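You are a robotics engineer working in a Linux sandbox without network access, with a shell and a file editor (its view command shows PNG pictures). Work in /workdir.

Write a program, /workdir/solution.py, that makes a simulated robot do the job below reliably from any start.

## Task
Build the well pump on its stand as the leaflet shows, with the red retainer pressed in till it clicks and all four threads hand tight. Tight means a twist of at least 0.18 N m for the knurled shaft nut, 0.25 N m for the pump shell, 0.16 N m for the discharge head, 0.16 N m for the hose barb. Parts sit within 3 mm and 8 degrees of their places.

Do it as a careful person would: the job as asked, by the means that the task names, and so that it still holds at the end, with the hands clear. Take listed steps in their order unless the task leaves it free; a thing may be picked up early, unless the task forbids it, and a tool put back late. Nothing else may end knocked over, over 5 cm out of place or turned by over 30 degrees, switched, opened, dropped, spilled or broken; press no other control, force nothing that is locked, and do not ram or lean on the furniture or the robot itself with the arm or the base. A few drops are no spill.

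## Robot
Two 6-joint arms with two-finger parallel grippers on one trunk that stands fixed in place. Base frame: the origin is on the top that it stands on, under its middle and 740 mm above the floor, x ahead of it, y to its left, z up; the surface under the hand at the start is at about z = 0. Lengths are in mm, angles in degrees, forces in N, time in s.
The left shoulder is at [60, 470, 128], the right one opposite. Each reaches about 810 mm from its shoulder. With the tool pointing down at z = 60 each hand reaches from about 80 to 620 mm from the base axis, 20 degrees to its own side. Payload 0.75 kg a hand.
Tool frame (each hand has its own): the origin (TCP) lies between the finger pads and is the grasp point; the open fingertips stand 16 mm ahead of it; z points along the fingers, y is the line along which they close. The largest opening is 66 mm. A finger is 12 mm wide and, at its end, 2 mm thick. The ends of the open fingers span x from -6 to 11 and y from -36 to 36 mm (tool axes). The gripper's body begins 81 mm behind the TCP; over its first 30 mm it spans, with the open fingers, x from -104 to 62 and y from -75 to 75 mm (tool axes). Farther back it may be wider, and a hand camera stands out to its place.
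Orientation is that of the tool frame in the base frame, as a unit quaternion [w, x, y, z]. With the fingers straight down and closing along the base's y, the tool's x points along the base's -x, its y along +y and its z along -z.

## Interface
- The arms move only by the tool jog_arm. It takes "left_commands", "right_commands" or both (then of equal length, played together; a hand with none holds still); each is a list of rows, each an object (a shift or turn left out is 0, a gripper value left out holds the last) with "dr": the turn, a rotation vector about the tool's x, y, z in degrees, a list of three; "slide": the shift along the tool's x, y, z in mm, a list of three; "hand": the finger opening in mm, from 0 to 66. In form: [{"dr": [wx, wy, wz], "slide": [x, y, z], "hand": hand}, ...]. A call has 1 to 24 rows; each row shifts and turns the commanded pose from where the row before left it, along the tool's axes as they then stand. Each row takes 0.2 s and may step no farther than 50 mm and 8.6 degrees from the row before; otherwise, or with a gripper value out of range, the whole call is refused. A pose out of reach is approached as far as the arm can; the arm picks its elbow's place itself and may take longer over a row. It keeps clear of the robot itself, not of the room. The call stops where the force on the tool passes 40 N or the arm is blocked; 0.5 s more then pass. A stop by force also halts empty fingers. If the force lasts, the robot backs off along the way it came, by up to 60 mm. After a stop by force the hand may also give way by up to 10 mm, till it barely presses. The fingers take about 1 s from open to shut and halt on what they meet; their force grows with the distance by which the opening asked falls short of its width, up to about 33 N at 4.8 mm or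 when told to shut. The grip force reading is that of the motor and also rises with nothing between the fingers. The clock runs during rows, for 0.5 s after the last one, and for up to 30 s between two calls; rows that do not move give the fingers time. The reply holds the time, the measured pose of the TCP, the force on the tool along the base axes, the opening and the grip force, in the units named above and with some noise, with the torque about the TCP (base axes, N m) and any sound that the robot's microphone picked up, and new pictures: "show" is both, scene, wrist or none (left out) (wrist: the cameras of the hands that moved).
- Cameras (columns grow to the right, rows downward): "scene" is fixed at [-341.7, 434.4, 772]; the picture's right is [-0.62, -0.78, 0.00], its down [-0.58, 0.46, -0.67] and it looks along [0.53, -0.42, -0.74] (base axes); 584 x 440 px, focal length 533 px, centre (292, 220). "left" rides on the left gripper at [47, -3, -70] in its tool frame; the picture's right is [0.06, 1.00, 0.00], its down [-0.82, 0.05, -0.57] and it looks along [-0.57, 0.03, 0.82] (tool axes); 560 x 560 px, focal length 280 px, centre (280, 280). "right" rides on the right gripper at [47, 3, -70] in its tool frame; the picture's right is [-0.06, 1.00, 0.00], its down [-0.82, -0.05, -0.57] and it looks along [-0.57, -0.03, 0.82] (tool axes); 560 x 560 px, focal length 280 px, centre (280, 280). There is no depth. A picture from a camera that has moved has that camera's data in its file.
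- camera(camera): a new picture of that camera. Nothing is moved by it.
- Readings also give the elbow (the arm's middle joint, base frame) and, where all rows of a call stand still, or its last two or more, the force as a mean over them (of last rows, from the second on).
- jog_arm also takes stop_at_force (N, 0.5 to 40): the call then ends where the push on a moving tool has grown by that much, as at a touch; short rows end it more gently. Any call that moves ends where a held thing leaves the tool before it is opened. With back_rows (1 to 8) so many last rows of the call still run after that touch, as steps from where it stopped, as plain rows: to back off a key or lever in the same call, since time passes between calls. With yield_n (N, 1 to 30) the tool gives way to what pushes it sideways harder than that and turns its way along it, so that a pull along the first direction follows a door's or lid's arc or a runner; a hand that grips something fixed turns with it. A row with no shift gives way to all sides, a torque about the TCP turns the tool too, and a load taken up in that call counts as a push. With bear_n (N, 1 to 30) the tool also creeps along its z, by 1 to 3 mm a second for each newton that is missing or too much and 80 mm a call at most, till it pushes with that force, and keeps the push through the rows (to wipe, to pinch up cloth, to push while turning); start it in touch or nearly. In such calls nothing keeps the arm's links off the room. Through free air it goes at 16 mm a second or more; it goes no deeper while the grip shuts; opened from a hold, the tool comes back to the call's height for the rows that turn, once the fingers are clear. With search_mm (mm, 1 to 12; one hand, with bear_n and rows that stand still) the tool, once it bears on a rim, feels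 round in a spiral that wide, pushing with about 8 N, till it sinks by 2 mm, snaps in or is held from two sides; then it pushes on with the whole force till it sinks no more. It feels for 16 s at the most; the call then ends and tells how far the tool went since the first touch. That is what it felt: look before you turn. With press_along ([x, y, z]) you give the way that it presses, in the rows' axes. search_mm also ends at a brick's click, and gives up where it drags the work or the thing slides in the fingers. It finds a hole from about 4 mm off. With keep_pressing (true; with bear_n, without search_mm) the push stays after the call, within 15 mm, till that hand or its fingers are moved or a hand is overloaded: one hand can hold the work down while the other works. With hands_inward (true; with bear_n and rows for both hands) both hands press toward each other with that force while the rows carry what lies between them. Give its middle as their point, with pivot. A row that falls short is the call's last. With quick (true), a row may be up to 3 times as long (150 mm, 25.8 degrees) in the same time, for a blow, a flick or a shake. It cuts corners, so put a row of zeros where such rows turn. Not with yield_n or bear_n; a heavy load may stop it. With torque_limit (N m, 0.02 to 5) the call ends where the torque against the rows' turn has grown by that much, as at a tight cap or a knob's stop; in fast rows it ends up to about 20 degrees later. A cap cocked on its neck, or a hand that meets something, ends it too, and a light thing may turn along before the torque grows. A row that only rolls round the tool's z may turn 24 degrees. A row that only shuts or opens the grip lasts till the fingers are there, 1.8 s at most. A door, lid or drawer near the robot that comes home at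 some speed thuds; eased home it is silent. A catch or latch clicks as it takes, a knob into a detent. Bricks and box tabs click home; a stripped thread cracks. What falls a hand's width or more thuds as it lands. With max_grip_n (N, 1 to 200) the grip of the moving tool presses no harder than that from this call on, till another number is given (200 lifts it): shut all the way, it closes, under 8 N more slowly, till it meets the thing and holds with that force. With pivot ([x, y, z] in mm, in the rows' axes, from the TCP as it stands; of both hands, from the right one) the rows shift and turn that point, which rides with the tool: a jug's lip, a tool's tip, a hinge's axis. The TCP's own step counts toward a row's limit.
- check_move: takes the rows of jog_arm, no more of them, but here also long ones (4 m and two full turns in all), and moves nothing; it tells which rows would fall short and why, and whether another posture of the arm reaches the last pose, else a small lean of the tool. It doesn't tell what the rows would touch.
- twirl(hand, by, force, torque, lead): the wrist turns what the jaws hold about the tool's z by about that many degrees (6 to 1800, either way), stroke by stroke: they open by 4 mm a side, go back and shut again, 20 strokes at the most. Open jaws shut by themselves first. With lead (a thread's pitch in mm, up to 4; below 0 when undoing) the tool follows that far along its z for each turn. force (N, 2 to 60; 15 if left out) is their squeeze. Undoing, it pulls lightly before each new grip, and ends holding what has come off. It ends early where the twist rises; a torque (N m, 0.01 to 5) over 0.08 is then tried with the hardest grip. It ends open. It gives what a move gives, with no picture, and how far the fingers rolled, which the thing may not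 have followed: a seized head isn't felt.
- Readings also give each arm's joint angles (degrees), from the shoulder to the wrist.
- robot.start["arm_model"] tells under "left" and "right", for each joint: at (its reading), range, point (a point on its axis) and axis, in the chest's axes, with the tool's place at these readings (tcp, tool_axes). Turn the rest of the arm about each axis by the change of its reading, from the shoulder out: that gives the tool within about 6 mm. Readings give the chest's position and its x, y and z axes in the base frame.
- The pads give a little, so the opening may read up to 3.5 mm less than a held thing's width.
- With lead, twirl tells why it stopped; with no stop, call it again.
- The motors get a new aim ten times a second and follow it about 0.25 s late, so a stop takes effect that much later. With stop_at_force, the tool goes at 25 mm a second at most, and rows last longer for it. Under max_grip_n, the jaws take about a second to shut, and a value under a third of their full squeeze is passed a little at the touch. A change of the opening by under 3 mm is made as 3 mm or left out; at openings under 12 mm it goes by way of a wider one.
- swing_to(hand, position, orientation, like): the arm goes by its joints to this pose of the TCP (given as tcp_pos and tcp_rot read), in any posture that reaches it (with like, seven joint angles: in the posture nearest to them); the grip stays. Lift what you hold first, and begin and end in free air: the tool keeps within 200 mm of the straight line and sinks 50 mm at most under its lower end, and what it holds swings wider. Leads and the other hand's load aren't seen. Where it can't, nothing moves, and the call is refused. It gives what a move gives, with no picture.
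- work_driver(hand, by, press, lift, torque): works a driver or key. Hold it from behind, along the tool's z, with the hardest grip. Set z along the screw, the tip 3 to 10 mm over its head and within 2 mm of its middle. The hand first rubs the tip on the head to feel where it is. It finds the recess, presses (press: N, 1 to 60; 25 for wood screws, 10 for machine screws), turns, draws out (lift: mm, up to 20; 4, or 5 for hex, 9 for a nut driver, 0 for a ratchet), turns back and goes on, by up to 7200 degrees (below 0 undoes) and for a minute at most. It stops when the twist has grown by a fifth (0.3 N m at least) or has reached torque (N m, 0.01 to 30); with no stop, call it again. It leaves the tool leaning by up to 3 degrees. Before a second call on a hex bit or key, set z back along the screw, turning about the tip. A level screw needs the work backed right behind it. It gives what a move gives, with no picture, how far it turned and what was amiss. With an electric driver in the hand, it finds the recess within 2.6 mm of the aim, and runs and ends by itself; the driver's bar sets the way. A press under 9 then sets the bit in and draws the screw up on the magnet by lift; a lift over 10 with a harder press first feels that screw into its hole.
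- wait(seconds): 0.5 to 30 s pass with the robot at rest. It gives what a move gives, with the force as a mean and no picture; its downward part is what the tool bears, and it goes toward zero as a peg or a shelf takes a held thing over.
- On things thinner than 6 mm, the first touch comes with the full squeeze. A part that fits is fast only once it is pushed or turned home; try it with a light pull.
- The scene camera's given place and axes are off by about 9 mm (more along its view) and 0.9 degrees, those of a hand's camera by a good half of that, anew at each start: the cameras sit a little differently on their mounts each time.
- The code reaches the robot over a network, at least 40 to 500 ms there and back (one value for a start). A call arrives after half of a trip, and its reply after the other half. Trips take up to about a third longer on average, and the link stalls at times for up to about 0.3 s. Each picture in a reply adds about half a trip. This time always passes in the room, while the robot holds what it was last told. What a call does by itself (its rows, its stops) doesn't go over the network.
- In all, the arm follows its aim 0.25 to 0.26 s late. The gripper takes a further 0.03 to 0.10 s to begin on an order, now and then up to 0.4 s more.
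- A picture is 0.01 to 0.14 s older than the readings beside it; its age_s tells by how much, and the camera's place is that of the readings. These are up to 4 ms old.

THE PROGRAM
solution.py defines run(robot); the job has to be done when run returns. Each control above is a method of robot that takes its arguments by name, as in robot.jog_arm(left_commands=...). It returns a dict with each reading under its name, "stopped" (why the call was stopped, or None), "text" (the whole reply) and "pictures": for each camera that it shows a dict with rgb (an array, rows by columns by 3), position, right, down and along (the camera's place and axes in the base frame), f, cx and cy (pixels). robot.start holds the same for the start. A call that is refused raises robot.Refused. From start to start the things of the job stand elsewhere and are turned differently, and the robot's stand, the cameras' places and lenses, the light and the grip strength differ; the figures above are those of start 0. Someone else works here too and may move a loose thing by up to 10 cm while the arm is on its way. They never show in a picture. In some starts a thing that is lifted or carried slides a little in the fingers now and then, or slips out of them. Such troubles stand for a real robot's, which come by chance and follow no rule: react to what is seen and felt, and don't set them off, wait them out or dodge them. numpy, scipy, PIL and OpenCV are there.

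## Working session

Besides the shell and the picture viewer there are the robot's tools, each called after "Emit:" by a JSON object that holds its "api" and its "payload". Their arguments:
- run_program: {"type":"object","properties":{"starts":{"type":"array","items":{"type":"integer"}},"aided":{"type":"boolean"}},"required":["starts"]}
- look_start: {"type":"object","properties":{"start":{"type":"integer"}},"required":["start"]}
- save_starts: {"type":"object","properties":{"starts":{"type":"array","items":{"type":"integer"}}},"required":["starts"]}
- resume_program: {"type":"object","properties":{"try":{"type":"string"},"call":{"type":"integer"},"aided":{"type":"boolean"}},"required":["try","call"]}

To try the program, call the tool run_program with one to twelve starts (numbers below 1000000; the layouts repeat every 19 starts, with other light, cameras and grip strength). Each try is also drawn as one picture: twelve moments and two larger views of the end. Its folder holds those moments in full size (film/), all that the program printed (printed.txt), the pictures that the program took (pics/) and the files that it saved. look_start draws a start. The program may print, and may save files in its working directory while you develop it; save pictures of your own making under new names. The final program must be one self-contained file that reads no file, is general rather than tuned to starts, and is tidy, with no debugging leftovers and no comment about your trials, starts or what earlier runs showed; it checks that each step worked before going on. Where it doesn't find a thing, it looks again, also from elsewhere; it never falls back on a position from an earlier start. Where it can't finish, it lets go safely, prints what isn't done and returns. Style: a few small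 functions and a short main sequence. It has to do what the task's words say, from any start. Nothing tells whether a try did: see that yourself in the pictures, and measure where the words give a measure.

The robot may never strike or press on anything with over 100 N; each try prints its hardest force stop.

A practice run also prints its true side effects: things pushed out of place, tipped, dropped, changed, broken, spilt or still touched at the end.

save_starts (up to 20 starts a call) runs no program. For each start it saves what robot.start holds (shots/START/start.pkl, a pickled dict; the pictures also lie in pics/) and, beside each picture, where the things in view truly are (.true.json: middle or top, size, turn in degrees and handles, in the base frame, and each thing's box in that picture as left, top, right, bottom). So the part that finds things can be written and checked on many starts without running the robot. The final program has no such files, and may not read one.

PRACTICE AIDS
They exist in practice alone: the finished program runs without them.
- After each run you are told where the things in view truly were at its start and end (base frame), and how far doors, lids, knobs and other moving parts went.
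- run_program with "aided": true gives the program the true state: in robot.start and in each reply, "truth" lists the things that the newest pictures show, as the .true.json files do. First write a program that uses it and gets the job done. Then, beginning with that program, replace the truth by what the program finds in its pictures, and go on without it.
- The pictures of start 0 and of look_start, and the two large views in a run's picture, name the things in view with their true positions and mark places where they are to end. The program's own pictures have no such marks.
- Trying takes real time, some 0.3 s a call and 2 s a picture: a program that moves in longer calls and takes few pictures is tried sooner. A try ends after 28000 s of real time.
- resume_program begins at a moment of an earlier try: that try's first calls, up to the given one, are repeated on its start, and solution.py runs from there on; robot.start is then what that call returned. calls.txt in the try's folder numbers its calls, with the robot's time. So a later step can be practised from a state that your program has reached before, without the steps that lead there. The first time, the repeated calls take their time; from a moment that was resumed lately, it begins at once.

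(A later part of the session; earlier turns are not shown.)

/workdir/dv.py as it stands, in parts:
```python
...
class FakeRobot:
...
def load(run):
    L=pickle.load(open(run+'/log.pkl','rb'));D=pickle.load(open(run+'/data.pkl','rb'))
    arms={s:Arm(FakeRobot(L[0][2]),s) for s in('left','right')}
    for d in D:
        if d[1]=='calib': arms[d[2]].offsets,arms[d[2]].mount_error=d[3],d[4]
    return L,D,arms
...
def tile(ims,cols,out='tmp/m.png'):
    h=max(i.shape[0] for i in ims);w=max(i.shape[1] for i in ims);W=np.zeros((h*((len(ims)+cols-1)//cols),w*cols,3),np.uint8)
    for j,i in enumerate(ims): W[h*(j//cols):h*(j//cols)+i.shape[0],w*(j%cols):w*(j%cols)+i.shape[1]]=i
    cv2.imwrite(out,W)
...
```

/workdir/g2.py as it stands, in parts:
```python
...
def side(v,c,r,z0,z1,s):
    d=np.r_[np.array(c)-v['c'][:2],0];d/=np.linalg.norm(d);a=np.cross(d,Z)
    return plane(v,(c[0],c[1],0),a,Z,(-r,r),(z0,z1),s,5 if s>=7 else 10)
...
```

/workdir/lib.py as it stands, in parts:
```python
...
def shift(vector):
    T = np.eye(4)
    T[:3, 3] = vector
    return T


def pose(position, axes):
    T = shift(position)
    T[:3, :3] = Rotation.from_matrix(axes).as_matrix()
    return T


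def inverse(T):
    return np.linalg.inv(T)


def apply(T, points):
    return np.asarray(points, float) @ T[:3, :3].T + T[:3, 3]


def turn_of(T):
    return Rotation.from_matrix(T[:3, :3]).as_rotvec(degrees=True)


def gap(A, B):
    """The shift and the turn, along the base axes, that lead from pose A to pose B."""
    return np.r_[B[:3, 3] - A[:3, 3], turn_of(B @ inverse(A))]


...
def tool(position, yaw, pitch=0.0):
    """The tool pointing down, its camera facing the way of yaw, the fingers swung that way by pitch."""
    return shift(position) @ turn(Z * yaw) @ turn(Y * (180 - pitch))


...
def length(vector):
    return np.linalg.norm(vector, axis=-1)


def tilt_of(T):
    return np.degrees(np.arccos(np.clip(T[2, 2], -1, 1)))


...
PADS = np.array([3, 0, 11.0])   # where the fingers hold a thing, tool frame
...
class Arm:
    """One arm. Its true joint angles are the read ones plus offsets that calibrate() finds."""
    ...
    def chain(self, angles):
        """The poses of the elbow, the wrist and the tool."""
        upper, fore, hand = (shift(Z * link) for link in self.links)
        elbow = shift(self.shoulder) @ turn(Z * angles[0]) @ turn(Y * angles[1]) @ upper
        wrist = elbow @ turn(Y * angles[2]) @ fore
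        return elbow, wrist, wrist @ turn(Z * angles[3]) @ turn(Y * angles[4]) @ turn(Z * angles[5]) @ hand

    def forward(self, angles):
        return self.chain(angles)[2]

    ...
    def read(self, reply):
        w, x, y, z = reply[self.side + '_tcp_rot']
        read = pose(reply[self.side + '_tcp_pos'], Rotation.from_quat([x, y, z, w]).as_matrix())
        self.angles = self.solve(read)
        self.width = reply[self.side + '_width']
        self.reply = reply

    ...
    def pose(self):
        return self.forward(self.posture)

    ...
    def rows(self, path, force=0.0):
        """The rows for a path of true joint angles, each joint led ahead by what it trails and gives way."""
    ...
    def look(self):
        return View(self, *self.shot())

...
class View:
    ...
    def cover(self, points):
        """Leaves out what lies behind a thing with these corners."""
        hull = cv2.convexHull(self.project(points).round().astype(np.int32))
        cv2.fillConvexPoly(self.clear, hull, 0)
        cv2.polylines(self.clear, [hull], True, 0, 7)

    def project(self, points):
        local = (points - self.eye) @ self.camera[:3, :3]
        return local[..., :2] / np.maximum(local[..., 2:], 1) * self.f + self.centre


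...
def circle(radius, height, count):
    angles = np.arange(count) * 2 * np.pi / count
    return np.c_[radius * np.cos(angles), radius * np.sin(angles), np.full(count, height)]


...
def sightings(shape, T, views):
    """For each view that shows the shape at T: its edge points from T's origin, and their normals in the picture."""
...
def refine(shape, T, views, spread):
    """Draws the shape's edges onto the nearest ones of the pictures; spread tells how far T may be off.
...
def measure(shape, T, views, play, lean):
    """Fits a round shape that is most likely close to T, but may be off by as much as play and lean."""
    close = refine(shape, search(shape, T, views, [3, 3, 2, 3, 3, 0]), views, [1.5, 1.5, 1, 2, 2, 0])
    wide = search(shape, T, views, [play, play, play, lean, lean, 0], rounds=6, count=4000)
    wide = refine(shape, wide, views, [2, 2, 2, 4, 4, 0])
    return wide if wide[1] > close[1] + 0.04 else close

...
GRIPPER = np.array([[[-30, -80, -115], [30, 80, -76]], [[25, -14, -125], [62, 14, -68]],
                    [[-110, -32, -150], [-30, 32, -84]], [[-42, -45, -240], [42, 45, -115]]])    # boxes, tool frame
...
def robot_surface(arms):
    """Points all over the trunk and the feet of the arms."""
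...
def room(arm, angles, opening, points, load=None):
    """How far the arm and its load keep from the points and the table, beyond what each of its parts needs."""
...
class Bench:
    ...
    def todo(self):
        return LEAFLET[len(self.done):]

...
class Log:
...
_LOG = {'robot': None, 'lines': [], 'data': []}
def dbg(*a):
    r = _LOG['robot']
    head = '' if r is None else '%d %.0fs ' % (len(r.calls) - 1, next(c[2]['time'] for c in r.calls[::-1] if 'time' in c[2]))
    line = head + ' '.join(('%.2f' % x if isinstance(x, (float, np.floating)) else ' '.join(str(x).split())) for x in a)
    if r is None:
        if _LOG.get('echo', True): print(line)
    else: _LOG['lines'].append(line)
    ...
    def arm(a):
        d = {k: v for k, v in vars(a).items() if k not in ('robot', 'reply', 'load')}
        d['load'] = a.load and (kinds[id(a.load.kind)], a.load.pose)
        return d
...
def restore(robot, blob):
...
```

```bash
cd /workdir; python st.py 040; grep CUT runs/040_start*/dbg.txt | grep -v torque | cut -c1-260
```

```text
040_start20 | twist {'s12': '0.44/13', 's13': '0.75/15', 's14': '0.79/8', 's17': '0.56/15'} | slide [13, 15, 8, 14, 1] | look 0.45 s13@492 load 0.41 s15@697 stand 0.39 s0@56 released 0.50 s0@56
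     s10@326 CUT; s10@326 T:left arm was held up; s13@480 set; s15@649 C213.93; s15@654 C213.72; s15@659 C212.22; s15@669 T:valve poppet is not home; s15@694 C206.52; s15@706 T:valve poppet is not home; snap
040_start21 | twist {'s12': '0.53/7', 's13': '0.87/2', 's14': '0.54/10', 's17': '0.37/16'} | slide [12, 13, 7, 13, 11] | look 0.52 s2@94 load 0.51 s17@661 stand 0.37 s0@54 released 0.51 s6@257
     s4@188 C81.39; s11@374 C162.16; s13@484 C157.82; snap
040_start30 | twist {'s12': '0.45/14', 's13': '0.81/12', 's14': '0.65/5', 's17': '0.57/10'} | slide [19, 18, 7, 7, 6] | look 0.49 s2@103 load 0.37 s11@409 stand 0.16 s11@406 released 0.48 s6@255
     s11@370 C185.04; s11@375 C185.49; s11@387 C173.90; s11@394 CUT; s11@394 C162.27; s11@396 CUT; s11@397 CUT; s11@398 CUT; s11@401 CUT; s11@401 C167.79; s11@408 CUT; s11@408 T:left arm was held up; s11@408 set; s13@550 set; s13@577 C155.76; s14@654 CUT; s14@654 T:right arm was held up; s14@671 CUT; s14@671 T:right arm was held up; s15@766 C221.63; s15@776 C213.40; s15@783 C206.57; s15@795 T:valve poppet is not home; s16@817 set; snap
040_start33 | twist {'s12': '0.53/16', 's13': '0.13/32', 's14': '0.54/16', 's17': '0.77/3'} | slide [11, 7, 12, 10, 6] | stand 0.41 s0@68 look 0.53 s13@471 load 0.52 s8@280 released 0.57 s6@250
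     snap; s17@697 T:hose barb is to be seen
040_start34 | twist {'s12': '0.52/13', 's13': '0.86/3', 's14': '0.85/13', 's17': '0.37/9'} | slide [12, 9, 10, 10, 2] | stand -97.04 @12 look 0.15 s12@359 load 0.39 s8@272 released 0.46 s6@238
     s12@359 T:shaft nut is not where it was; s13@468 C155.56; s13@477 C158.05; s14@562 T:discharge head is not home; s16@661 CUT; s16@661 T:right arm was held up; s16@680 CUT; s16@680 T:right arm was held up; snap; s17@738 C232.76
040_start35 | twist {'s12': '0.45/16', 's13': '0.72/12', 's14': '0.46/3', 's17': '0.54/3'} | slide [19, 9, 9, 20, 0] | look 0.49 s0@25 load 0.47 s8@321 stand 0.43 s0@55 released 0.50 s6@253
     s7@278 CUT; s7@278 C142.96; s8@318 C120.47; s13@505 C155.23; s13@515 C157.36; s13@526 C155.46; s13@534 C156.63; s13@544 C155.98; s13@552 C155.08; s13@563 C155.38; s13@570 C154.93; s13@577 C155.47; s13@587 C155.34; s13@590 T:pump shell does not go on; s13@593 set; s13@631 C155.49; s13@641 C156.92; s13@652 C155.28; snap
040_start36 | twist {'s12': '0.47/3', 's13': '0.87/18', 's14': '0.69/10', 's17': '0.90/16'} | slide [23, 17, 6, 13, 6] | stand -171.55 @12 look 0.10 s6@251 load 0.48 s1@103 released 0.54 s6@293
     s1@77 C154.02; s1@87 C153.58; s1@100 C152.10; s6@251 T:diffuser is not where it was; s11@411 C186.39; s13@526 C156.28; snap
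040_start37 | twist {'s12': '0.49/4', 's13': '0.69/12', 's14': '0.88/14', 's17': '0.37/3'} | slide [20, 15, 9, 13, 6] | stand -24.69 @12 look 0.44 s13@479 load 0.47 s8@280 released 0.52 s4@191
     s8@299 T:diffuser is not home; s12@397 C184.45; s13@465 set; snap; s17@696 C239.44
runs/040_start20/dbg.txt:326 712s CUT left ["left hand out of reach, approached as far as the arm can: row 5 (row 5: the arm would meet the robot's body; short by 6.0 mm and 0.0 degrees)"]
runs/040_start30/dbg.txt:394 808s CUT left ['left hand out of reach, approached as far as the arm can: row 2 (row 2: joint 5 at its end (1 is at the shoulder); short by 5.0 mm and 3.0 degrees)']
runs/040_start30/dbg.txt:396 810s CUT left ['left hand out of reach, approached as far as the arm can: row 1 (row 1: joint 5 at its end (1 is at the shoulder); short by 9.0 mm and 4.0 degrees)']
runs/040_start30/dbg.txt:397 811s CUT left ['left hand out of reach, approached as far as the arm can: row 1 (row 1: joint 5 at its end (1 is at the shoulder); short by 4.0 mm and 1.0 degrees)']
runs/040_start30/dbg.txt:398 812s CUT left ['left hand out of reach, approached as far as the arm can: row 1 (row 1: joint 5 at its end (1 is at the shoulder); short by 5.0 mm and 1.0 degrees)']
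runs/040_start30/dbg.txt:401 816s CUT left ['left hand out of reach, approached as far as the arm can: row 1 (row 1: joint 5 at its end (1 is at the shoulder); short by 4.0 mm and 2.0 degrees)']
runs/040_start30/dbg.txt:408 832s CUT left ['left hand out of reach, approached as far as the arm can: row 1 (row 1: joint 5 at its end (1 is at the shoulder); short by 22.0 mm and 1.0 degrees)']
runs/040_start30/dbg.txt:654 1328s CUT right ["right hand out of reach, approached as far as the arm can: row 4 (row 4: the arm would meet the robot's body; short by 4.0 mm and 0.0 degrees)"]
runs/040_start30/dbg.txt:671 1378s CUT right ["right hand out of reach, approached as far as the arm can: row 4 (row 4: the arm would meet the robot's body; short by 7.0 mm and 0.0 degrees)"]
runs/040_start34/dbg.txt:661 1293s CUT right ["right hand out of reach, approached as far as the arm can: row 4 (row 4: the arm would meet the robot's body; short by 12.0 mm and 0.0 degrees)"]
runs/040_start34/dbg.txt:680 1350s CUT right ["right hand out of reach, approached as far as the arm can: row 3 (row 3: the arm would meet the robot's body; short by 3.0 mm and 0.0 degrees)"]
runs/040_start35/dbg.txt:278 551s CUT left ['stopped in row 4 (left hand): the force on the tool passed its limit at 40 N (the readings are from after the stop); the commanded pose is now the measured one']
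```

```bash
cd /workdir && python ep.py runs/040_start30 sleeve 356 412 | cut -c1-200
```

```text
356 T(1 169 z8 t0) released diffuser [0.43 -2.1 -0.9 0.08 0.45 -0.] 0.55; stand [0.15 -0.13 -0.38] 0.39; ===== s11 bearing sleeve; fetch 3.5; pick left bearing sleeve [196.1 153.5 7.2] 0.00 pitch 0.00
357  look bearing sleeve [0.91 -0.01 -0.83 -1.1 -1.2 -0.02] 0.74
358  look bearing sleeve [-0.17 0.31 1.1 0.26 0.42 0.] 0.62; trim [-1.6 -2.6 1.8]
359  trim [0.6 0.6 -0.7]
360 T(0 168 z8 t0) gripped 17.9 [0.64 0.76 -0.7 -0.03 -0.02 0.19]
361 T(0 168 z55 t0) fitting 2.2 190 160 [-73.9 42.7 42.5 -0.48 94.5 -0.51]
362 T(0 0 z194 t1) load [-1.3 0.11 1.1 -1.7 -1.1 0.03] 0.51 17.9; stand [-0.3 0.14 0.5] 0.40; fitting 2.3 190 160 [-73.2 43.4 41.1 -2.2 96.2 -0.51]
363 T(1 3 z194 t3) trim [-1.3 -0.5 0.0]
364 T(0 1 z194 t3) trim [-0.3 1.3 0.2]
365 T(-1 1 z194 t3) trim [-0.2 1.2 0.3]
366 T(0 1 z193 t3) trim [-0.3 1.4 0.9]
368 T(0 3 z186 t3) press [0.6 0.7 185.1] F1.4 Fz 2.7
369 T(0 3 z186 t2) press [0.5 0.7 185.0] F6.3 Fz 7.5
370  press [0.5 0.5 185.0] F9.0 Fz 11.0; CAUGHT 185.0 160
371 T(0 1 z177 t5) 
372 T(0 2 z186 t6) back 8.9 [-0.08, -0.44, -1.5]
373  load [-0.77 -0.4 -0.66 1.5 -5.0 0.18] 0.55 17.5; stand [0.28 0.11 0.2] 0.38
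374 T(1 3 z186 t2) press [1.0 0.3 185.6] F5.2 Fz 4.8
375  press [0.8 0.5 185.5] F8.9 Fz 11.8; CAUGHT 185.5 160
376 T(1 3 z186 t3) 
377 T(1 3 z192 t2) back 6.3 [-1.5, 6.0, -2.4]
378  load [-0.95 -0.56 1.2 1.3 -3.1 0.07] 0.54 17.5; stand [-0.21 0.32 0.14] 0.43
379 T(-1 5 z194 t2) trim [1.6 -1.7 0.0]
380 T(1 1 z183 t2) trim [0.3 2.8 10.6]
381 T(-1 7 z189 t3) trim [2.0 -3.6 4.9]
382 T(2 6 z202 t1) trim [-0.7 -3.2 -8.1]
383 T(-1 5 z194 t2) 
384 T(1 4 z186 t1) press [-0.6 0.4 184.0] F0.9 Fz 11.7
385 T(1 4 z185 t15) press [-1.0 0.9 182.2] F5.3 Fz 16.2
386 T(0 1 z178 t14) press [-0.4 -2.2 174.6] F4.5 Fz 13.3
387 T(0 1 z177 t13) press [-0.4 -2.4 173.9] F8.6 Fz 20.0; CAUGHT 173.9 160
388 T(0 1 z177 t12) 
389 T(0 1 z176 t10) back -1.1 [-3.8, 2.6, 8.2]
390 T(0 0 z175 t10) back -2.1 [-0.97, -2.3, 4.3]
391 T(0 0 z174 t9) back -2.5 [-1.2, -1.5, 1.6]
393  load [-2.5 1.0 -4.2 2.0 -22.2 -2.0] 0.53 16.7; stand [0.01 0.37 0.03] 0.50
394 T(-2 4 z164 t3) st t3 CUT left ['left hand out of reach, approached as far as the arm can: row 2 (row ; press [-6.4 3.2 162.3] F-1.8 Fz; CAUGHT 162.3 160
395 T(-2 5 z164 t4) st t4 
396  CUT left ['left hand out of reach, approached as far as the arm can: row 1 (row ; back 0.12 None
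397 T(-3 6 z165 t3) st t4 CUT left ['left hand out of reach, approached as far as the arm can: row 1 (row ; back 1.2 None
398 T(-3 7 z167 t3) st t5 CUT left ['left hand out of reach, approached as far as the arm can: row 1 (row ; back 2.7 None
399 T(-3 7 z169 t3) st t6 
400  load [-1.2 -0.34 0.19 -2.2 1.4 -1.3] 0.38 16.7; stand [-6.4 -8.1 -4.2] 0.24
401 T(-2 8 z170 t3) st t6 CUT left ['left hand out of reach, approached as far as the arm can: row 1 (row ; press [-11.6 10.2 167.8] F6.2 Fz; CAUGHT 167.8 160
402 T(-2 7 z173 t3) st t6 
403 T(-4 14 z175 t3) st t11 back 2.0 [1.3, -12.1, 6.2]
404 T(-4 15 z177 t4) st t11 back 4.1 [1.6, -14.4, 8.9]
405 T(-4 15 z180 t4) st t11 back 6.6 [0.9, -10.4, 5.8]
406 T(-4 16 z180 t4) st t11 load [1.4 0.45 0.01 -0.8 4.3 -0.58] 0.50 16.7; stand [7.9 0.53 -0.72] 0.16
407 T(-4 11 z186 t8) st t7 trim [14.0 -27.0 -2.4]
408 T(-3 14 z191 t7) st t8 CUT left ['left hand out of reach, approached as far as the arm can: row 1 (row ; TROUBLE the left arm was held up; set down [322.0 284.0 -0.5] 0.00
409 T(140 291 z63 t1) load [-0.83 0.21 -0.57 0. -2.5 0.08] 0.37 16.7
410 T(138 292 z29 t3) 
411 T(136 289 z20 t4) press [-0.4 -0.6 16.4] F-1.6 Fz 1.2
412 T(137 289 z13 t4) press [0.2 0.0 9.0] F0.4 Fz 1.4
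```

```bash
cd /workdir && python ep.py runs/040_start20 poppet 634 730 | cut -c1-200
```

```text
634 T(-22 -159 z8 t0) look valve poppet [-0.74 0.18 0.47 0.05 0.16 0.] 0.65
635  look valve poppet [0.02 0.25 -0.07 0.24 -0.17 -0.] 0.55; trim [-0.1 0.2 0.1]
636 T(-21 -160 z8 t1) gripped 10.6 [-0.18 0.57 0.44 0.35 -0.18 0.15]
637 T(-21 -159 z54 t0) fitting 3.6 320 204 [77.9 36.0 39.5 -0.04 104.8 14.0]
638 T(1 -1 z242 t0) load [0.75 -0.71 -0.21 -0.59 0.63 -0.] 0.52 10.6; stand [-0.33 -0.1 0.12] 0.52; fitting 4.3 0 204 [78.6 34.9 41.3 -0.55 103.1 -25.6]
639 T(0 2 z243 t1) load [0.66 0.42 -0.46 -0.12 -0.82 0.02] 0.53 10.6; stand [0.38 -0.43 -0.09] 0.60; fitting 4.4 320 204 [78.2 36.7 38.5 -0.71 105.4 14.1]
640 T(2 0 z236 t2) load [-0.78 -0.18 -0.82 0.08 -0.54 0.18] 0.58 10.6; stand [-0.39 0.3 0.07] 0.53
641 T(0 2 z231 t1) press [-0.2 1.1 233.5] F-1.0 Fz 2.7
642 T(0 2 z225 t1) trim [0.5 -0.8 0.3]
643 T(0 -1 z225 t2) trim [1.2 2.7 0.1]
644 T(1 4 z225 t0) trim [-0.8 -3.2 -0.3]
645 T(1 0 z225 t1) trim [-0.3 1.0 -0.5]
646 T(-1 1 z226 t1) 
647 T(1 2 z216 t1) press [1.2 0.2 217.6] F-0.6 Fz 2.7
648 T(1 2 z212 t1) press [0.8 0.7 213.9] F3.5 Fz 6.0
649  press [1.0 0.7 213.9] F9.0 Fz 9.0; CAUGHT 213.9 204
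651 T(1 3 z219 t1) back 6.7 [-1.4, -5.7, -2.5]
652  load [-0.14 -0.42 0.43 0.37 0. 0.] 0.53 10.6; stand [0.15 0.12 0.03] 0.53
653 T(1 2 z212 t0) press [0.4 1.4 213.5] F1.5 Fz 4.3
654 T(0 2 z212 t1) press [0.4 1.2 213.7] F7.4 Fz 9.5; CAUGHT 213.7 204
655 T(1 2 z212 t1) 
656 T(1 2 z218 t1) back 5.7 [-1.3, -5.0, -2.8]
657  load [-0.14 0.17 1.0 0.1 0.67 0.] 0.48 10.6; stand [-0.33 0.21 -0.01] 0.51
658 T(1 2 z212 t1) press [0.1 0.7 212.5] F1.8 Fz 4.6
659 T(1 1 z212 t1) press [0.2 0.6 212.2] F7.4 Fz 8.8; CAUGHT 212.2 204
660 T(1 1 z212 t2) 
661 T(1 2 z219 t0) back 6.7 [-1.2, -4.9, -2.7]
662  load [0.3 -0.03 -0.95 -0.21 -0.46 0.] 0.49 10.6; stand [0.14 -0.1 0.02] 0.53
663 T(0 2 z212 t0) press [0.7 0.6 213.8] F1.8 Fz 2.8
664 T(0 1 z207 t0) press [0.8 -0.2 208.3] F4.1 Fz 1.7
665 T(0 1 z204 t0) press [0.9 -0.3 205.8] F7.4 Fz 11.0
666  press [0.9 -0.3 205.7] F8.9 Fz 13.6
669  released valve poppet [-0.73 -0.02 4.7 0.38 0.22 -0.02] 0.68; TROUBLE the valve poppet is not home
684  stand [-0.14 -0. -0.14] 0.50; on axis [6.9 2.4 204.5] 9.9 0.53; fetch 7.2; pick right valve poppet [157.4 -6.2 204.6] 9.9 pitch 10.0
685  look valve poppet [-0.58 -6.6 4.6 -4.6 1.5 0.17] 0.51
686  look valve poppet [0.61 0.31 -2.7 -2.1 -1.1 -0.11] 0.46; trim [1.4 2.1 -1.6]
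687  trim [-1.7 1.1 -1.1]
688  trim [0.5 -0.9 -0.9]
689  gripped 10.3 [0.97 -1.1 -1.8 -0.57 -0.13 -0.09]
690 T(0 0 z204 t0) 
691 T(-1 1 z211 t3) back 7.0 [-1.0, -3.6, -2.1]
692 T(-1 1 z205 t2) press [-0.9 1.0 206.8] F1.4 Fz 3.0
693 T(-1 1 z204 t1) press [-0.7 1.0 206.6] F6.5 Fz 12.9
694  press [-0.7 0.8 206.5] F8.9 Fz 15.0; CAUGHT 206.5 204
695 T(-1 0 z204 t0) 
696 T(0 1 z211 t1) back 6.5 [-1.2, -3.8, -2.6]
697  load [-2.1 -1.3 1.4 0.41 -3.2 -0.07] 0.41 10.6; stand [0.56 -0.04 0.13] 0.54
698 T(-1 0 z212 t4) trim [1.4 0.7 0.0]
699 T(0 3 z212 t4) trim [0.2 -2.5 -0.2]
700 T(-1 0 z212 t4) trim [0.6 0.4 0.3]
701 T(0 1 z205 t3) press [0.1 0.1 205.9] F1.2 Fz 3.6
702 T(0 0 z204 t0) press [-0.8 0.0 205.3] F5.6 Fz 8.5
703  press [-1.0 -0.0 205.2] F8.9 Fz 15.2
706  released valve poppet [-0.77 -0.77 4.1 2.2 0.46 -0.] 0.60; TROUBLE the valve poppet is not home
721  stand [-0.44 0.16 -0.2] 0.51; on axis [6.0 2.7 204.5] 10.4 0.53; stand [-0.74 -3.2 -0.28] 0.91; ===== s16 retainer; fetch 3.9; pick right retainer [-8.6 -235.2 3.1] 16.9 pitch 0.00
722  look retainer [1.6 1.3 1.6 3.8 -3.3 1.1] 0.55
723  look retainer [0.21 -0.56 1.3 -2.6 -1.7 -0.99] 0.59; trim [1.2 0.4 1.9]
724  trim [0.7 -0.7 -0.7]
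725  gripped 33.1 [0.68 -0.72 -0.71 0.39 -0.1 0.23]
726  fitting 2.5 200 228.5 [77.8 35.0 40.7 0.49 104.1 4.2]
728  load [-2.0 -1.2 0.93 0.75 -1.7 0.04] 0.52 33.1; stand [0.99 2.9 0.45] 0.64; fitting 2.8 120 228.5 [77.0 34.4 41.6 1.9 102.9 83.2]
729  load [-0.59 1.2 -0.36 -0.06 -0.59 -0.03] 0.65 33.1; stand [-0.37 0.83 0.1] 0.57; fitting 2.9 120 228.5 [76.8 34.3 41.8 2.5 102.9 83.1]
730  press [1.0 -1.0 255.8] F-0.1 Fz 0.5
```

```bash
cd /workdir && cat > relstat.py <<'E'
import sys,re,glob,numpy as np,collections
R=collections.defaultdict(list)
for f in sorted(g for p in sys.argv[1:] for g in glob.glob('runs/%s_start*/dbg.txt'%p)):
    sd=False
    for l in open(f):
        w=l.split()
        if len(w)<3: continue
        if w[2]=='set': sd=True
        if w[2]=='released':
            if not sd: R[l.split('released')[1].split('[')[0].strip()].append(np.r_[np.array(re.findall(r'\[([^\]]*)\]',l)[0].split(),float),float(w[-1])])
            sd=False
for k,v in R.items():
    v=np.array(v);xy=np.hypot(v[:,0],v[:,1]);t=np.hypot(v[:,3],v[:,4]);f=lambda x,n=4:np.round(x,1).tolist()
    print(k,len(v),'xy',f(np.sort(xy)[[len(v)//2,-3,-2,-1]]),'z',f(np.sort(v[:,2])[[0,1,len(v)//2,-4,-3,-2,-1]]),'tilt',f(np.sort(t)[[len(v)//2,-3,-2,-1]]),'sup',np.sort(v[:,6])[:2])
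E
python relstat.py 038 039 040
cat > ov.py <<'E'
"""ov.py RUN call step side [part]: overlay of the stand fit in one picture"""
from dv import *
def state(run,name):
    L=pickle.load(open(run+'/log.pkl','rb'));D=pickle.load(open(run+'/data.pkl','rb'))
    return L,restore(FakeRobot(L[0][2]),[d[3] for d in D if d[1]=='state' and d[2]==name][0])
def view_at(L,arm,i):
    j=i
    while arm.side+'_tcp_rot' not in L[j][2]: j-=1
    arm.read(L[j][2]);arm.reply=L[i][2];return arm.look()
def full(view,items,s=1.5):
    im=cv2.resize(view.rgb,None,fx=s,fy=s,interpolation=cv2.INTER_CUBIC)[...,::-1].copy()
    for sh,T,col in items:
        for v,p,n in sightings(sh,T,[view]):
            for q in (v.project(p+T[:3,3])+.5)*s-.5: cv2.circle(im,tuple((q*16).round().astype(int)),12,col,-1,cv2.LINE_AA,4)
    return im
E
python - <<'E'
from ov import *
L,b=state('runs/040_start30','s11');arm=b.arms[1]
print(arm.stand[:3,3],turn_of(arm.stand),b.arms[0].stand[:3,3],turn_of(b.arms[0].stand),[ (t['centre'],t['yaw']) for t in L[362][2]['truth'] if 'stand' in t['name']])
ims=[]
for i in (356,362):
    v=view_at(L,arm,i);T,s=refine(b.pump,arm.stand,[v],[2,2,0,0,0,1]);T2,s2=refine(b.pump,arm.stand,[v],[2,2,2,1,1,1]);print(gap(arm.stand,T),s,gap(arm.stand,T2),s2)
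    ims.append(full(v,[(b.pump,T,(0,255,0))],2.5)[:750,300:1100])
tile(ims,2)
E
```

```text
inlet screen 18 xy [1.0, 1.7, 2.6, 3.3] z [-0.9, -0.4, 0.5, 1.0, 1.2, 1.2, 1.2] tilt [0.4, 0.7, 1.0, 1.1] sup [0.5 0.5]
impeller 91 xy [0.5, 1.6, 2.5, 2.5] z [-0.9, -0.9, -0.0, 1.2, 1.2, 1.3, 1.4] tilt [0.5, 1.6, 1.9, 3.1] sup [0.46 0.49]
diffuser 91 xy [1.2, 2.4, 3.4, 5.2] z [-1.3, -1.2, -0.3, 0.9, 1.1, 1.2, 1.4] tilt [0.5, 3.9, 10.6, 11.5] sup [0.46 0.47]
bearing sleeve 18 xy [0.7, 1.0, 1.0, 1.2] z [-0.7, -0.6, 0.6, 1.0, 1.3, 1.5, 2.4] tilt [1.2, 2.0, 2.3, 3.0] sup [0.53 0.57]
shaft nut 17 xy [0.6, 1.0, 1.1, 1.6] z [-0.6, -0.4, 0.4, 0.7, 0.9, 1.4, 1.4] tilt [1.4, 3.4, 4.0, 4.9] sup [0.52 0.57]
pump shell 18 xy [1.1, 1.8, 2.3, 2.5] z [-1.7, -0.8, 0.3, 0.8, 0.8, 0.8, 0.9] tilt [0.6, 0.6, 0.7, 0.7] sup [0.6  0.62]
discharge head 19 xy [0.7, 1.5, 1.6, 4.4] z [-0.9, -0.8, -0.3, 0.3, 0.3, 0.4, 0.5] tilt [0.3, 0.4, 0.5, 15.6] sup [0.56 0.6 ]
valve poppet 19 xy [0.7, 1.3, 1.5, 2.5] z [-0.8, 0.6, 2.1, 3.0, 3.6, 4.1, 4.7] tilt [1.1, 2.0, 2.1, 2.3] sup [0.58 0.6 ]
retainer 18 xy [0.7, 1.0, 1.2, 1.3] z [-1.7, -1.7, -0.3, 0.2, 0.4, 0.5, 0.7] tilt [1.0, 2.2, 2.5, 4.8] sup [0.55 0.59]
hose barb 18 xy [0.5, 0.7, 0.7, 0.8] z [-0.0, 0.2, 0.9, 1.5, 1.6, 1.6, 2.0] tilt [0.4, 0.6, 0.8, 0.8] sup [0.61 0.61]
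[197.39 -16.81  -1.34] [  0.23   0.82 146.78] [197.16 -13.47  -3.41] [ -0.06  -0.03 145.84] [([197.0, -15.0, 93.0], -123.0)]
[ 0.01 -0.1   0.   -0.   -0.   -0.24] 0.39808629362144354 [-0.18  0.67 -0.54  0.64  0.15  0.71] 0.44917861048722396
[-0.28  0.14  0.    0.    0.    0.5 ] 0.3803963885850666 [-0.81  0.68  0.07  0.6   0.23  0.77] 0.4978760164028777
```

View /workdir/tmp/m.png

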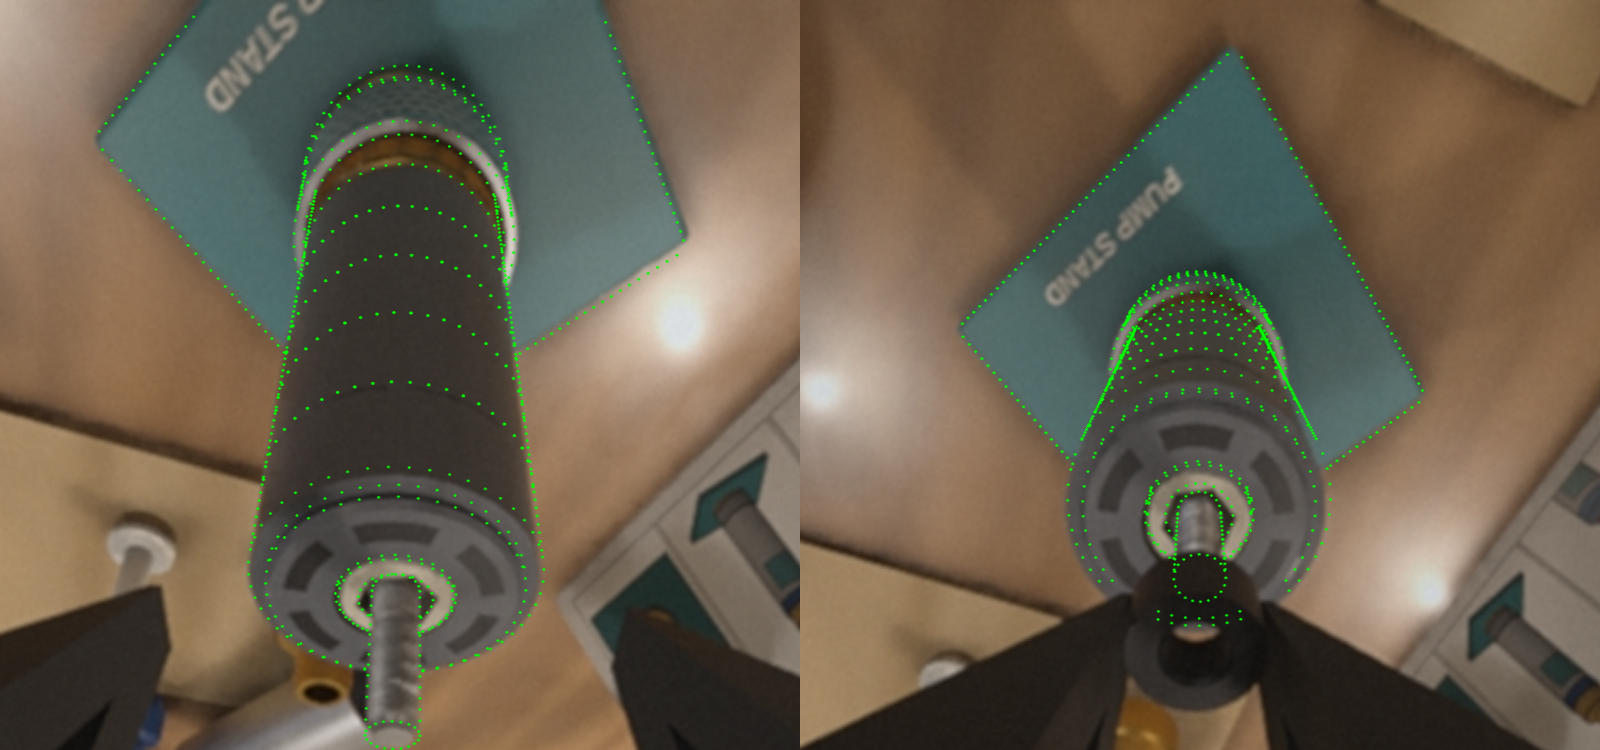

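```bash
cd /workdir && cat > ax2.py <<'E'
"""ax2.py step lo hi RUNS: offset of a part that runs on the axis from the axis as fitted with 3 or 5/6 degrees of freedom"""
from ov import *
lib._LOG['echo']=False
name,lo,hi=sys.argv[1],float(sys.argv[2]),float(sys.argv[3]);rows=[]
for run in sys.argv[4:]:
    try: L,b=state(run,name)
    except IndexError: continue
    step=b.todo[0];on=False;load=None;ins=[];side=None;bad=False
    for l in open(run+'/dbg.txt'):
        w=l.split()
        if len(w)<3: continue
        if w[2]=='=====': on=w[3]==name
        if not on: continue
        if w[2]=='pick': side=w[3]
        if w[2] in('TROUBLE','CAUGHT') and not ins: bad=True
        if w[2]=='load' and not ins: load=int(w[0])
        if w[2]=='press' and load:
            z=float(re.findall(r'\[([^\]]*)\]',l)[0].split()[2])
            if lo<z<hi: ins.append(int(w[0]))
    if not ins: continue
    arm=b.arms[side=='left'];v=view_at(L,arm,load);sh=step.kind.shape
    T,s=measure(sh,shift(apply(v.tool,PADS)-Z*step.kind.waist[1]),[v],9,20);T,s=measure(sh,T,[v],3,5);ld=inverse(v.tool)@T;v.cover(apply(T,sh.hull))
    out=[]
    for spread in ([0,0,0,0,0,0],[2,2,0,0,0,1],[2,2,0,.5,.5,1],[2,2,1,.5,.5,1]):
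        S,su=refine(b.pump,arm.stand,[v],spread);d=[]
        for i in ins[:2]:
            arm.read(L[i][2]);p=(arm.pose@ld)[:3,3];q=apply(inverse(S),p);d.append(v.tool[:3,:2].T@(S[:3,:3]@(q*(1,1,0))))
        out.append(np.r_[np.mean(d,0),su])
    rows.append(out);print(run[5:],side[0],'C' if bad else ' ','tilt %.1f'%tilt_of(arm.stand),*['(%4.1f %4.1f %.2f)'%tuple(o) for o in out])
r=np.array(rows);print('mean',r.mean(0).round(2).tolist());print('rms ',np.sqrt((r**2).mean(0))[:,:2].round(2).tolist())
E
OMP_NUM_THREADS=1 python ax2.py s11 162 179 runs/038_start* runs/039_start* runs/040_start* & OMP_NUM_THREADS=1 python ax2.py s9 142 150 runs/038_start* runs/039_start* runs/040_start* > tmp/o2.txt; wait; cat tmp/o2.txt
```

```text
038_start19 l C tilt 0.2 (-0.0  0.4 0.55) ( 0.2  0.3 0.56) ( 0.5  0.3 0.58) ( 0.5  0.3 0.58)
038_start22 l   tilt 0.3 ( 0.1 -0.2 0.49) ( 0.3 -0.1 0.50) ( 0.3  0.1 0.53) ( 0.5  0.1 0.54)
038_start24 l   tilt 0.4 (-1.0  0.2 0.46) (-1.0  0.5 0.49) (-0.5  0.4 0.57) (-0.6  0.4 0.57)
038_start25 l   tilt 0.2 (-0.2 -1.1 0.55) (-0.1 -0.9 0.55) ( 0.3 -0.8 0.58) ( 0.3 -0.8 0.58)
039_start26 l   tilt 0.1 (-0.0  0.2 0.54) ( 0.1  0.1 0.56) ( 0.4  0.2 0.58) ( 0.4  0.2 0.59)
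039_start27 l   tilt 0.2 ( 0.1 -0.1 0.47) (-0.1  0.1 0.51) ( 0.2  0.1 0.56) ( 0.2  0.1 0.56)
039_start28 l   tilt 0.3 (-0.6 -0.7 0.39) (-0.8 -0.4 0.43) (-0.4 -0.4 0.51) (-0.3 -0.4 0.51)
039_start29 l   tilt 0.4 (-0.2 -0.2 0.46) (-0.6 -0.1 0.58) (-0.1  0.0 0.61) (-0.1  0.0 0.61)
039_start31 l   tilt 0.1 (-0.6 -0.1 0.44) (-0.2 -0.2 0.48) ( 0.3 -0.2 0.57) ( 0.3 -0.2 0.56)
039_start32 l   tilt 0.7 (-1.8 -0.8 0.52) (-1.7 -0.8 0.52) (-1.4 -0.8 0.53) (-1.4 -0.8 0.53)
040_start20 l   tilt 0.3 (-0.5  0.1 0.48) (-0.3  0.1 0.49) (-0.0  0.4 0.53) ( 0.0  0.4 0.53)
040_start21 l   tilt 0.2 (-0.2 -0.6 0.48) (-0.2 -0.3 0.49) (-0.1 -0.9 0.56) (-0.2 -0.9 0.57)
040_start30 l C tilt 0.6 (-0.7 -0.5 0.37) (-1.2 -0.5 0.41) ( 0.4 -0.2 0.52) ( 0.3 -0.2 0.53)
040_start33 l   tilt 0.4 (-0.4 -0.4 0.48) (-0.2 -0.0 0.54) (-0.4 -0.1 0.55) (-0.4 -0.1 0.55)
040_start34 l   tilt 0.3 ( 0.1  0.3 0.40) (-0.3  0.2 0.42) ( 0.3  0.1 0.51) ( 0.3  0.1 0.51)
040_start35 l   tilt 0.7 (-0.5  0.8 0.52) (-0.4  1.0 0.53) (-0.2  1.0 0.56) (-0.0  1.0 0.56)
040_start36 l C tilt 0.2 (-0.6 -0.1 0.46) (-0.4 -0.1 0.47) (-0.2 -0.2 0.50) (-0.2 -0.2 0.50)
040_start37 l   tilt 0.3 (-0.4 -1.2 0.48) (-0.6 -0.8 0.52) (-0.3 -1.0 0.57) (-0.4 -1.0 0.58)
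mean [[-0.42, -0.22, 0.47], [-0.41, -0.11, 0.5], [-0.06, -0.11, 0.55], [-0.04, -0.11, 0.55]]
rms  [[0.61, 0.55], [0.63, 0.48], [0.46, 0.53], [0.47, 0.53]]
038_start19 l   tilt 0.2 (-1.1 -0.2 0.54) (-0.9 -0.1 0.58) (-0.9 -0.2 0.58) (-0.9 -0.2 0.58)
038_start22 l   tilt 0.3 ( 0.4 -0.0 0.46) ( 0.3  0.3 0.54) ( 0.3  0.3 0.58) ( 0.5  0.4 0.59)
038_start24 l   tilt 0.4 (-1.1  0.0 0.55) (-1.1 -0.1 0.60) (-1.1 -0.1 0.60) (-1.0 -0.1 0.60)
038_start25 l   tilt 0.2 (-2.0  0.1 0.49) (-2.1  0.4 0.58) (-2.1  0.4 0.58) (-2.1  0.4 0.58)
039_start26 l   tilt 0.1 (-0.9  0.3 0.46) (-0.6  0.0 0.53) (-0.6  0.0 0.53) (-0.4  0.0 0.54)
039_start27 l   tilt 0.2 (-0.1 -0.3 0.43) ( 0.5 -0.2 0.53) ( 0.5 -0.2 0.53) ( 0.4 -0.2 0.54)
039_start28 l   tilt 0.3 (-0.7  0.2 0.43) (-0.3  0.2 0.46) (-0.1  0.3 0.52) (-0.2  0.3 0.52)
039_start29 l   tilt 0.4 (-1.3 -0.2 0.38) (-0.9 -0.4 0.44) (-0.8 -0.4 0.45) (-0.8 -0.4 0.46)
039_start31 l C tilt 0.1 (-0.3 -0.0 0.44) (-0.1  0.1 0.46) (-0.0  0.2 0.48) (-0.1  0.3 0.49)
039_start32 l   tilt 0.7 (-0.2  0.2 0.41) (-0.6 -0.1 0.45) (-0.7 -0.1 0.46) (-0.7 -0.1 0.46)
040_start20 l   tilt 0.3 (-0.4 -0.1 0.42) (-0.1  0.1 0.45) (-0.1  0.1 0.46) ( 0.2  0.1 0.49)
040_start21 l   tilt 0.2 (-0.5 -0.2 0.38) ( 0.1  0.2 0.56) ( 0.1  0.3 0.57) ( 0.1  0.3 0.57)
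040_start30 l   tilt 0.6 (-1.0  0.3 0.40) (-1.0  0.5 0.43) (-0.9  0.5 0.46) (-0.6  0.5 0.47)
040_start33 l   tilt 0.4 ( 0.3  0.2 0.34) ( 0.0 -0.3 0.40) (-0.0 -0.1 0.41) ( 0.2 -0.1 0.42)
040_start34 l   tilt 0.3 (-1.3 -0.4 0.39) (-1.0 -0.1 0.51) (-1.0 -0.1 0.52) (-0.8 -0.1 0.53)
040_start35 l   tilt 0.7 (-0.9  0.5 0.49) (-0.5  0.5 0.53) (-0.4  0.6 0.54) (-0.3  0.5 0.55)
040_start36 l   tilt 0.2 (-0.6  0.9 0.35) (-0.7  0.5 0.49) (-0.7  0.4 0.49) (-0.6  0.4 0.49)
040_start37 l   tilt 0.3 (-1.3 -0.1 0.34) (-0.7 -0.4 0.45) (-0.6 -0.3 0.47) (-0.6 -0.3 0.47)
mean [[-0.72, 0.07, 0.43], [-0.53, 0.07, 0.5], [-0.51, 0.09, 0.51], [-0.44, 0.09, 0.52]]
rms  [[0.93, 0.3], [0.79, 0.3], [0.78, 0.3], [0.75, 0.3]]
```

```bash
cd /workdir && for a in "20 324 326" "30 651 654" "30 668 672" "34 658 661" "34 677 681"; do set -- $a; echo "== $1"; awk -v a=$2 -v b=$3 '$1>=a && $1<=b' runs/040_start$1/dbg.txt | grep -v CUT | cut -c1-170; done; cat > tmp/w.py <<'E'
import sys;sys.path.insert(0,'.')
from ov import *
for s,i,name,side in ((20,326,'s10',1),(30,654,'s14',0),(30,671,'s14',0),(34,661,'s16',0),(34,680,'s16',0)):
    L,b=state('runs/040_start%d'%s,name);arm=b.arms[side];arm.read(L[i][2]);T=arm.pose;R=arm.forward(arm.angles)
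    e,w,_=arm.chain(arm.posture);rs=robot_surface(b.arms)
    loc=apply(inverse(T),rs);body=np.maximum(GRIPPER[:,0]-loc[:,None],loc[:,None]-GRIPPER[:,1]).max(2);k=np.unravel_index(body.argmin(),body.shape)
    print(s,i,len(L[i][1][arm.side+'_commands']),'tcp',T[:3,3].round(),'read',R[:3,3].round(),'z',T[:3,2],'x',T[:3,0],'wrist',w[:3,3].round(),'room %.0f'%room(arm,arm.posture,arm.width,rs),'readroom %.0f'%room(arm,arm.angles,arm.width,rs),'box',k[1],'%.0f'%body.min(),rs[k[0]].round())
E
python tmp/w.py
```

```text
== 20
324 704s released impeller [ 0.25 -0.11 -0.4 0.01 -0.34 0.05] 0.68
324 704s stand [-0.14 0.3 -0.36] 0.50
324 704s ===== s10 diffuser
324 704s fetch 7.06
324 704s pick left diffuser [232.44 359.53 5.03] 11.79 pitch 20.00
325 710s look diffuser [-1.59 -1.03 0.75 -0.78 -0.1 0.03] 0.59
326 712s TROUBLE the left arm was held up
== 30
652 1321s stand [ 0.02 0.45 -0.28] 0.47
652 1321s ===== s14 discharge head
652 1321s fetch 6.12
652 1321s pick right discharge head [ 124.45 -320.1 4.76] 14.73 pitch 0.00
653 1326s look discharge head [ 0.72 0.34 0.44 -0.28 0.43 0.13] 0.64
654 1328s TROUBLE the right arm was held up
== 30
669 1370s stand [-0.13 -0.7 -0.08] 0.53
669 1370s fetch 5.58
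669 1370s pick right discharge head [ 124.23 -319.19 6.01] 14.31 pitch 0.00
670 1377s look discharge head [ 0.88 0.07 -0.91 0.5 0.07 0.04] 0.63
671 1378s TROUBLE the right arm was held up
== 34
658 1283s released valve poppet [-1.02 -1.12 1.48 0.4 0.14 -0. ] 0.67
658 1283s stand [-0.24 -0.17 0.3 ] 0.54
658 1283s ===== s16 retainer
658 1283s fetch 6.23
658 1283s pick right retainer [ -0.51 -315.67 7.15] 24.39 pitch 20.00
660 1292s look retainer [-1.17 -0.78 -2.03 -0.47 0.28 0.05] 0.74
661 1293s TROUBLE the right arm was held up
== 34
677 1338s stand [-0.06 0.51 -0.12] 0.54
677 1338s fetch 6.28
677 1338s pick right retainer [ -0.46 -316.05 6.6 ] 24.31 pitch 20.00
679 1348s look retainer [-1.03 -0.2 -0.7 0.08 -0.77 -0.32] 0.68
680 1350s TROUBLE the right arm was held up
20 326 7 tcp [231. 366.  32.] read [239. 366.  32.] z [ 0.   -0.53 -0.85] x [-0.01  0.84 -0.53] wrist [231. 472. 201.] room 20 readroom 25 box 0 26 [124. 456.  75.]
30 654 7 tcp [ 125. -325.   52.] read [ 132. -325.   51.] z [-0.    0.25 -0.97] x [-0.   -0.97 -0.25] wrist [ 125. -375.  245.] room 10 readroom 13 box 1 16 [  97. -429.  145.]
30 671 7 tcp [ 125. -325.   54.] read [ 132. -326.   54.] z [ 0.    0.26 -0.97] x [-0.   -0.97 -0.26] wrist [ 124. -377.  248.] room 9 readroom 13 box 1 15 [  97. -429.  145.]
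34 661 7 tcp [  -4. -325.   51.] read [ -11. -320.   52.] z [ 0.04  0.05 -1.  ] x [0.33 0.94 0.06] wrist [ -12. -335.  250.] room 13 readroom 17 box 2 19 [   1. -458.  110.]
34 680 7 tcp [  -6. -324.   52.] read [ -13. -320.   53.] z [ 0.07  0.06 -1.  ] x [0.35 0.94 0.08] wrist [ -19. -336.  251.] room 15 readroom 19 box 0 21 [  66. -410.  110.]
```

```bash
cd /workdir && cat > tmp/w.py <<'E'
import sys;sys.path.insert(0,'.')
from ov import *
ok=[];bad=[]
for run in sorted(glob.glob('runs/03[789]_start*')+glob.glob('runs/040_start*')):
    L=pickle.load(open(run+'/log.pkl','rb'));arms={s:Arm(FakeRobot(L[0][2]),s) for s in('left','right')}
    for i,(n,k,r) in enumerate(L):
        for s,arm in arms.items():
            if s+'_commands' not in k: continue
            arm.read(r);T=arm.forward(arm.angles)
            if length(T[:2,3]-arm.shoulder[:2])>260 or T[2,3]>150: continue
            ax=arm.shoulder*(1,1,0)+np.arange(0,129,4)[:,None]*Z;loc=apply(inverse(T),ax)
            d=length(np.maximum(np.maximum(GRIPPER[:,0]-loc[:,None],loc[:,None]-GRIPPER[:,1]),0)).min(0)
            (bad if "robot's body" in r['text'] else ok).append((d.min(),run[5:],i,d.round().tolist(),round(arm.angles[2]),round(arm.angles[4]),T[:3,3].round().tolist()))
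    del L
for b in sorted(bad): print('BAD',b[1:])
seen=set()
for o in sorted(ok):
    if (o[1],o[2]//12) not in seen and len(seen)<14: seen.add((o[1],o[2]//12));print('ok',o[1:])
E
python tmp/w.py
```

```text
BAD ('038_start25', 587, [72.0, 113.0, 141.0, 87.0], 150, 50, [203.0, -340.0, 55.0])
BAD ('040_start30', 671, [87.0, 81.0, 153.0, 80.0], 149, 47, [132.0, -326.0, 54.0])
BAD ('040_start30', 654, [87.0, 82.0, 153.0, 81.0], 149, 46, [132.0, -325.0, 51.0])
BAD ('040_start34', 661, [88.0, 170.0, 85.0, 103.0], 142, 53, [-11.0, -320.0, 52.0])
BAD ('040_start34', 680, [88.0, 171.0, 91.0, 106.0], 142, 53, [-13.0, -320.0, 53.0])
BAD ('040_start20', 326, [96.0, 157.0, 159.0, 126.0], 144, 47, [239.0, 366.0, 32.0])
BAD ('037_start1', 313, [96.0, 157.0, 159.0, 126.0], 144, 47, [239.0, 365.0, 30.0])
ok ('038_start25', 590, [65.0, 113.0, 142.0, 88.0], 147, 62, [202.0, -361.0, 84.0])
ok ('039_start31', 697, [145.0, 198.0, 68.0, 143.0], 137, 57, [1.0, -320.0, 26.0])
ok ('038_start19', 684, [146.0, 198.0, 71.0, 145.0], 136, 59, [4.0, -324.0, 26.0])
ok ('038_start19', 683, [146.0, 198.0, 71.0, 146.0], 136, 59, [4.0, -324.0, 26.0])
ok ('037_start2', 531, [81.0, 76.0, 145.0, 73.0], 152, 42, [133.0, -322.0, 42.0])
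ok ('040_start30', 689, [106.0, 74.0, 165.0, 93.0], 151, 41, [134.0, -327.0, 34.0])
ok ('040_start21', 547, [81.0, 78.0, 146.0, 74.0], 151, 42, [133.0, -322.0, 40.0])
ok ('040_start33', 306, [129.0, 187.0, 76.0, 138.0], 135, 64, [-26.0, 350.0, 25.0])
ok ('038_start25', 605, [77.0, 116.0, 143.0, 89.0], 150, 47, [204.0, -334.0, 49.0])
ok ('039_start27', 784, [151.0, 201.0, 79.0, 154.0], 134, 62, [9.0, -323.0, 26.0])
ok ('038_start24', 700, [86.0, 80.0, 152.0, 79.0], 150, 44, [140.0, -330.0, 37.0])
ok ('039_start27', 696, [86.0, 80.0, 152.0, 79.0], 150, 43, [132.0, -326.0, 38.0])
ok ('040_start30', 672, [86.0, 81.0, 152.0, 80.0], 149, 47, [132.0, -327.0, 53.0])
ok ('039_start31', 695, [142.0, 192.0, 80.0, 151.0], 133, 70, [-6.0, -329.0, 72.0])
```

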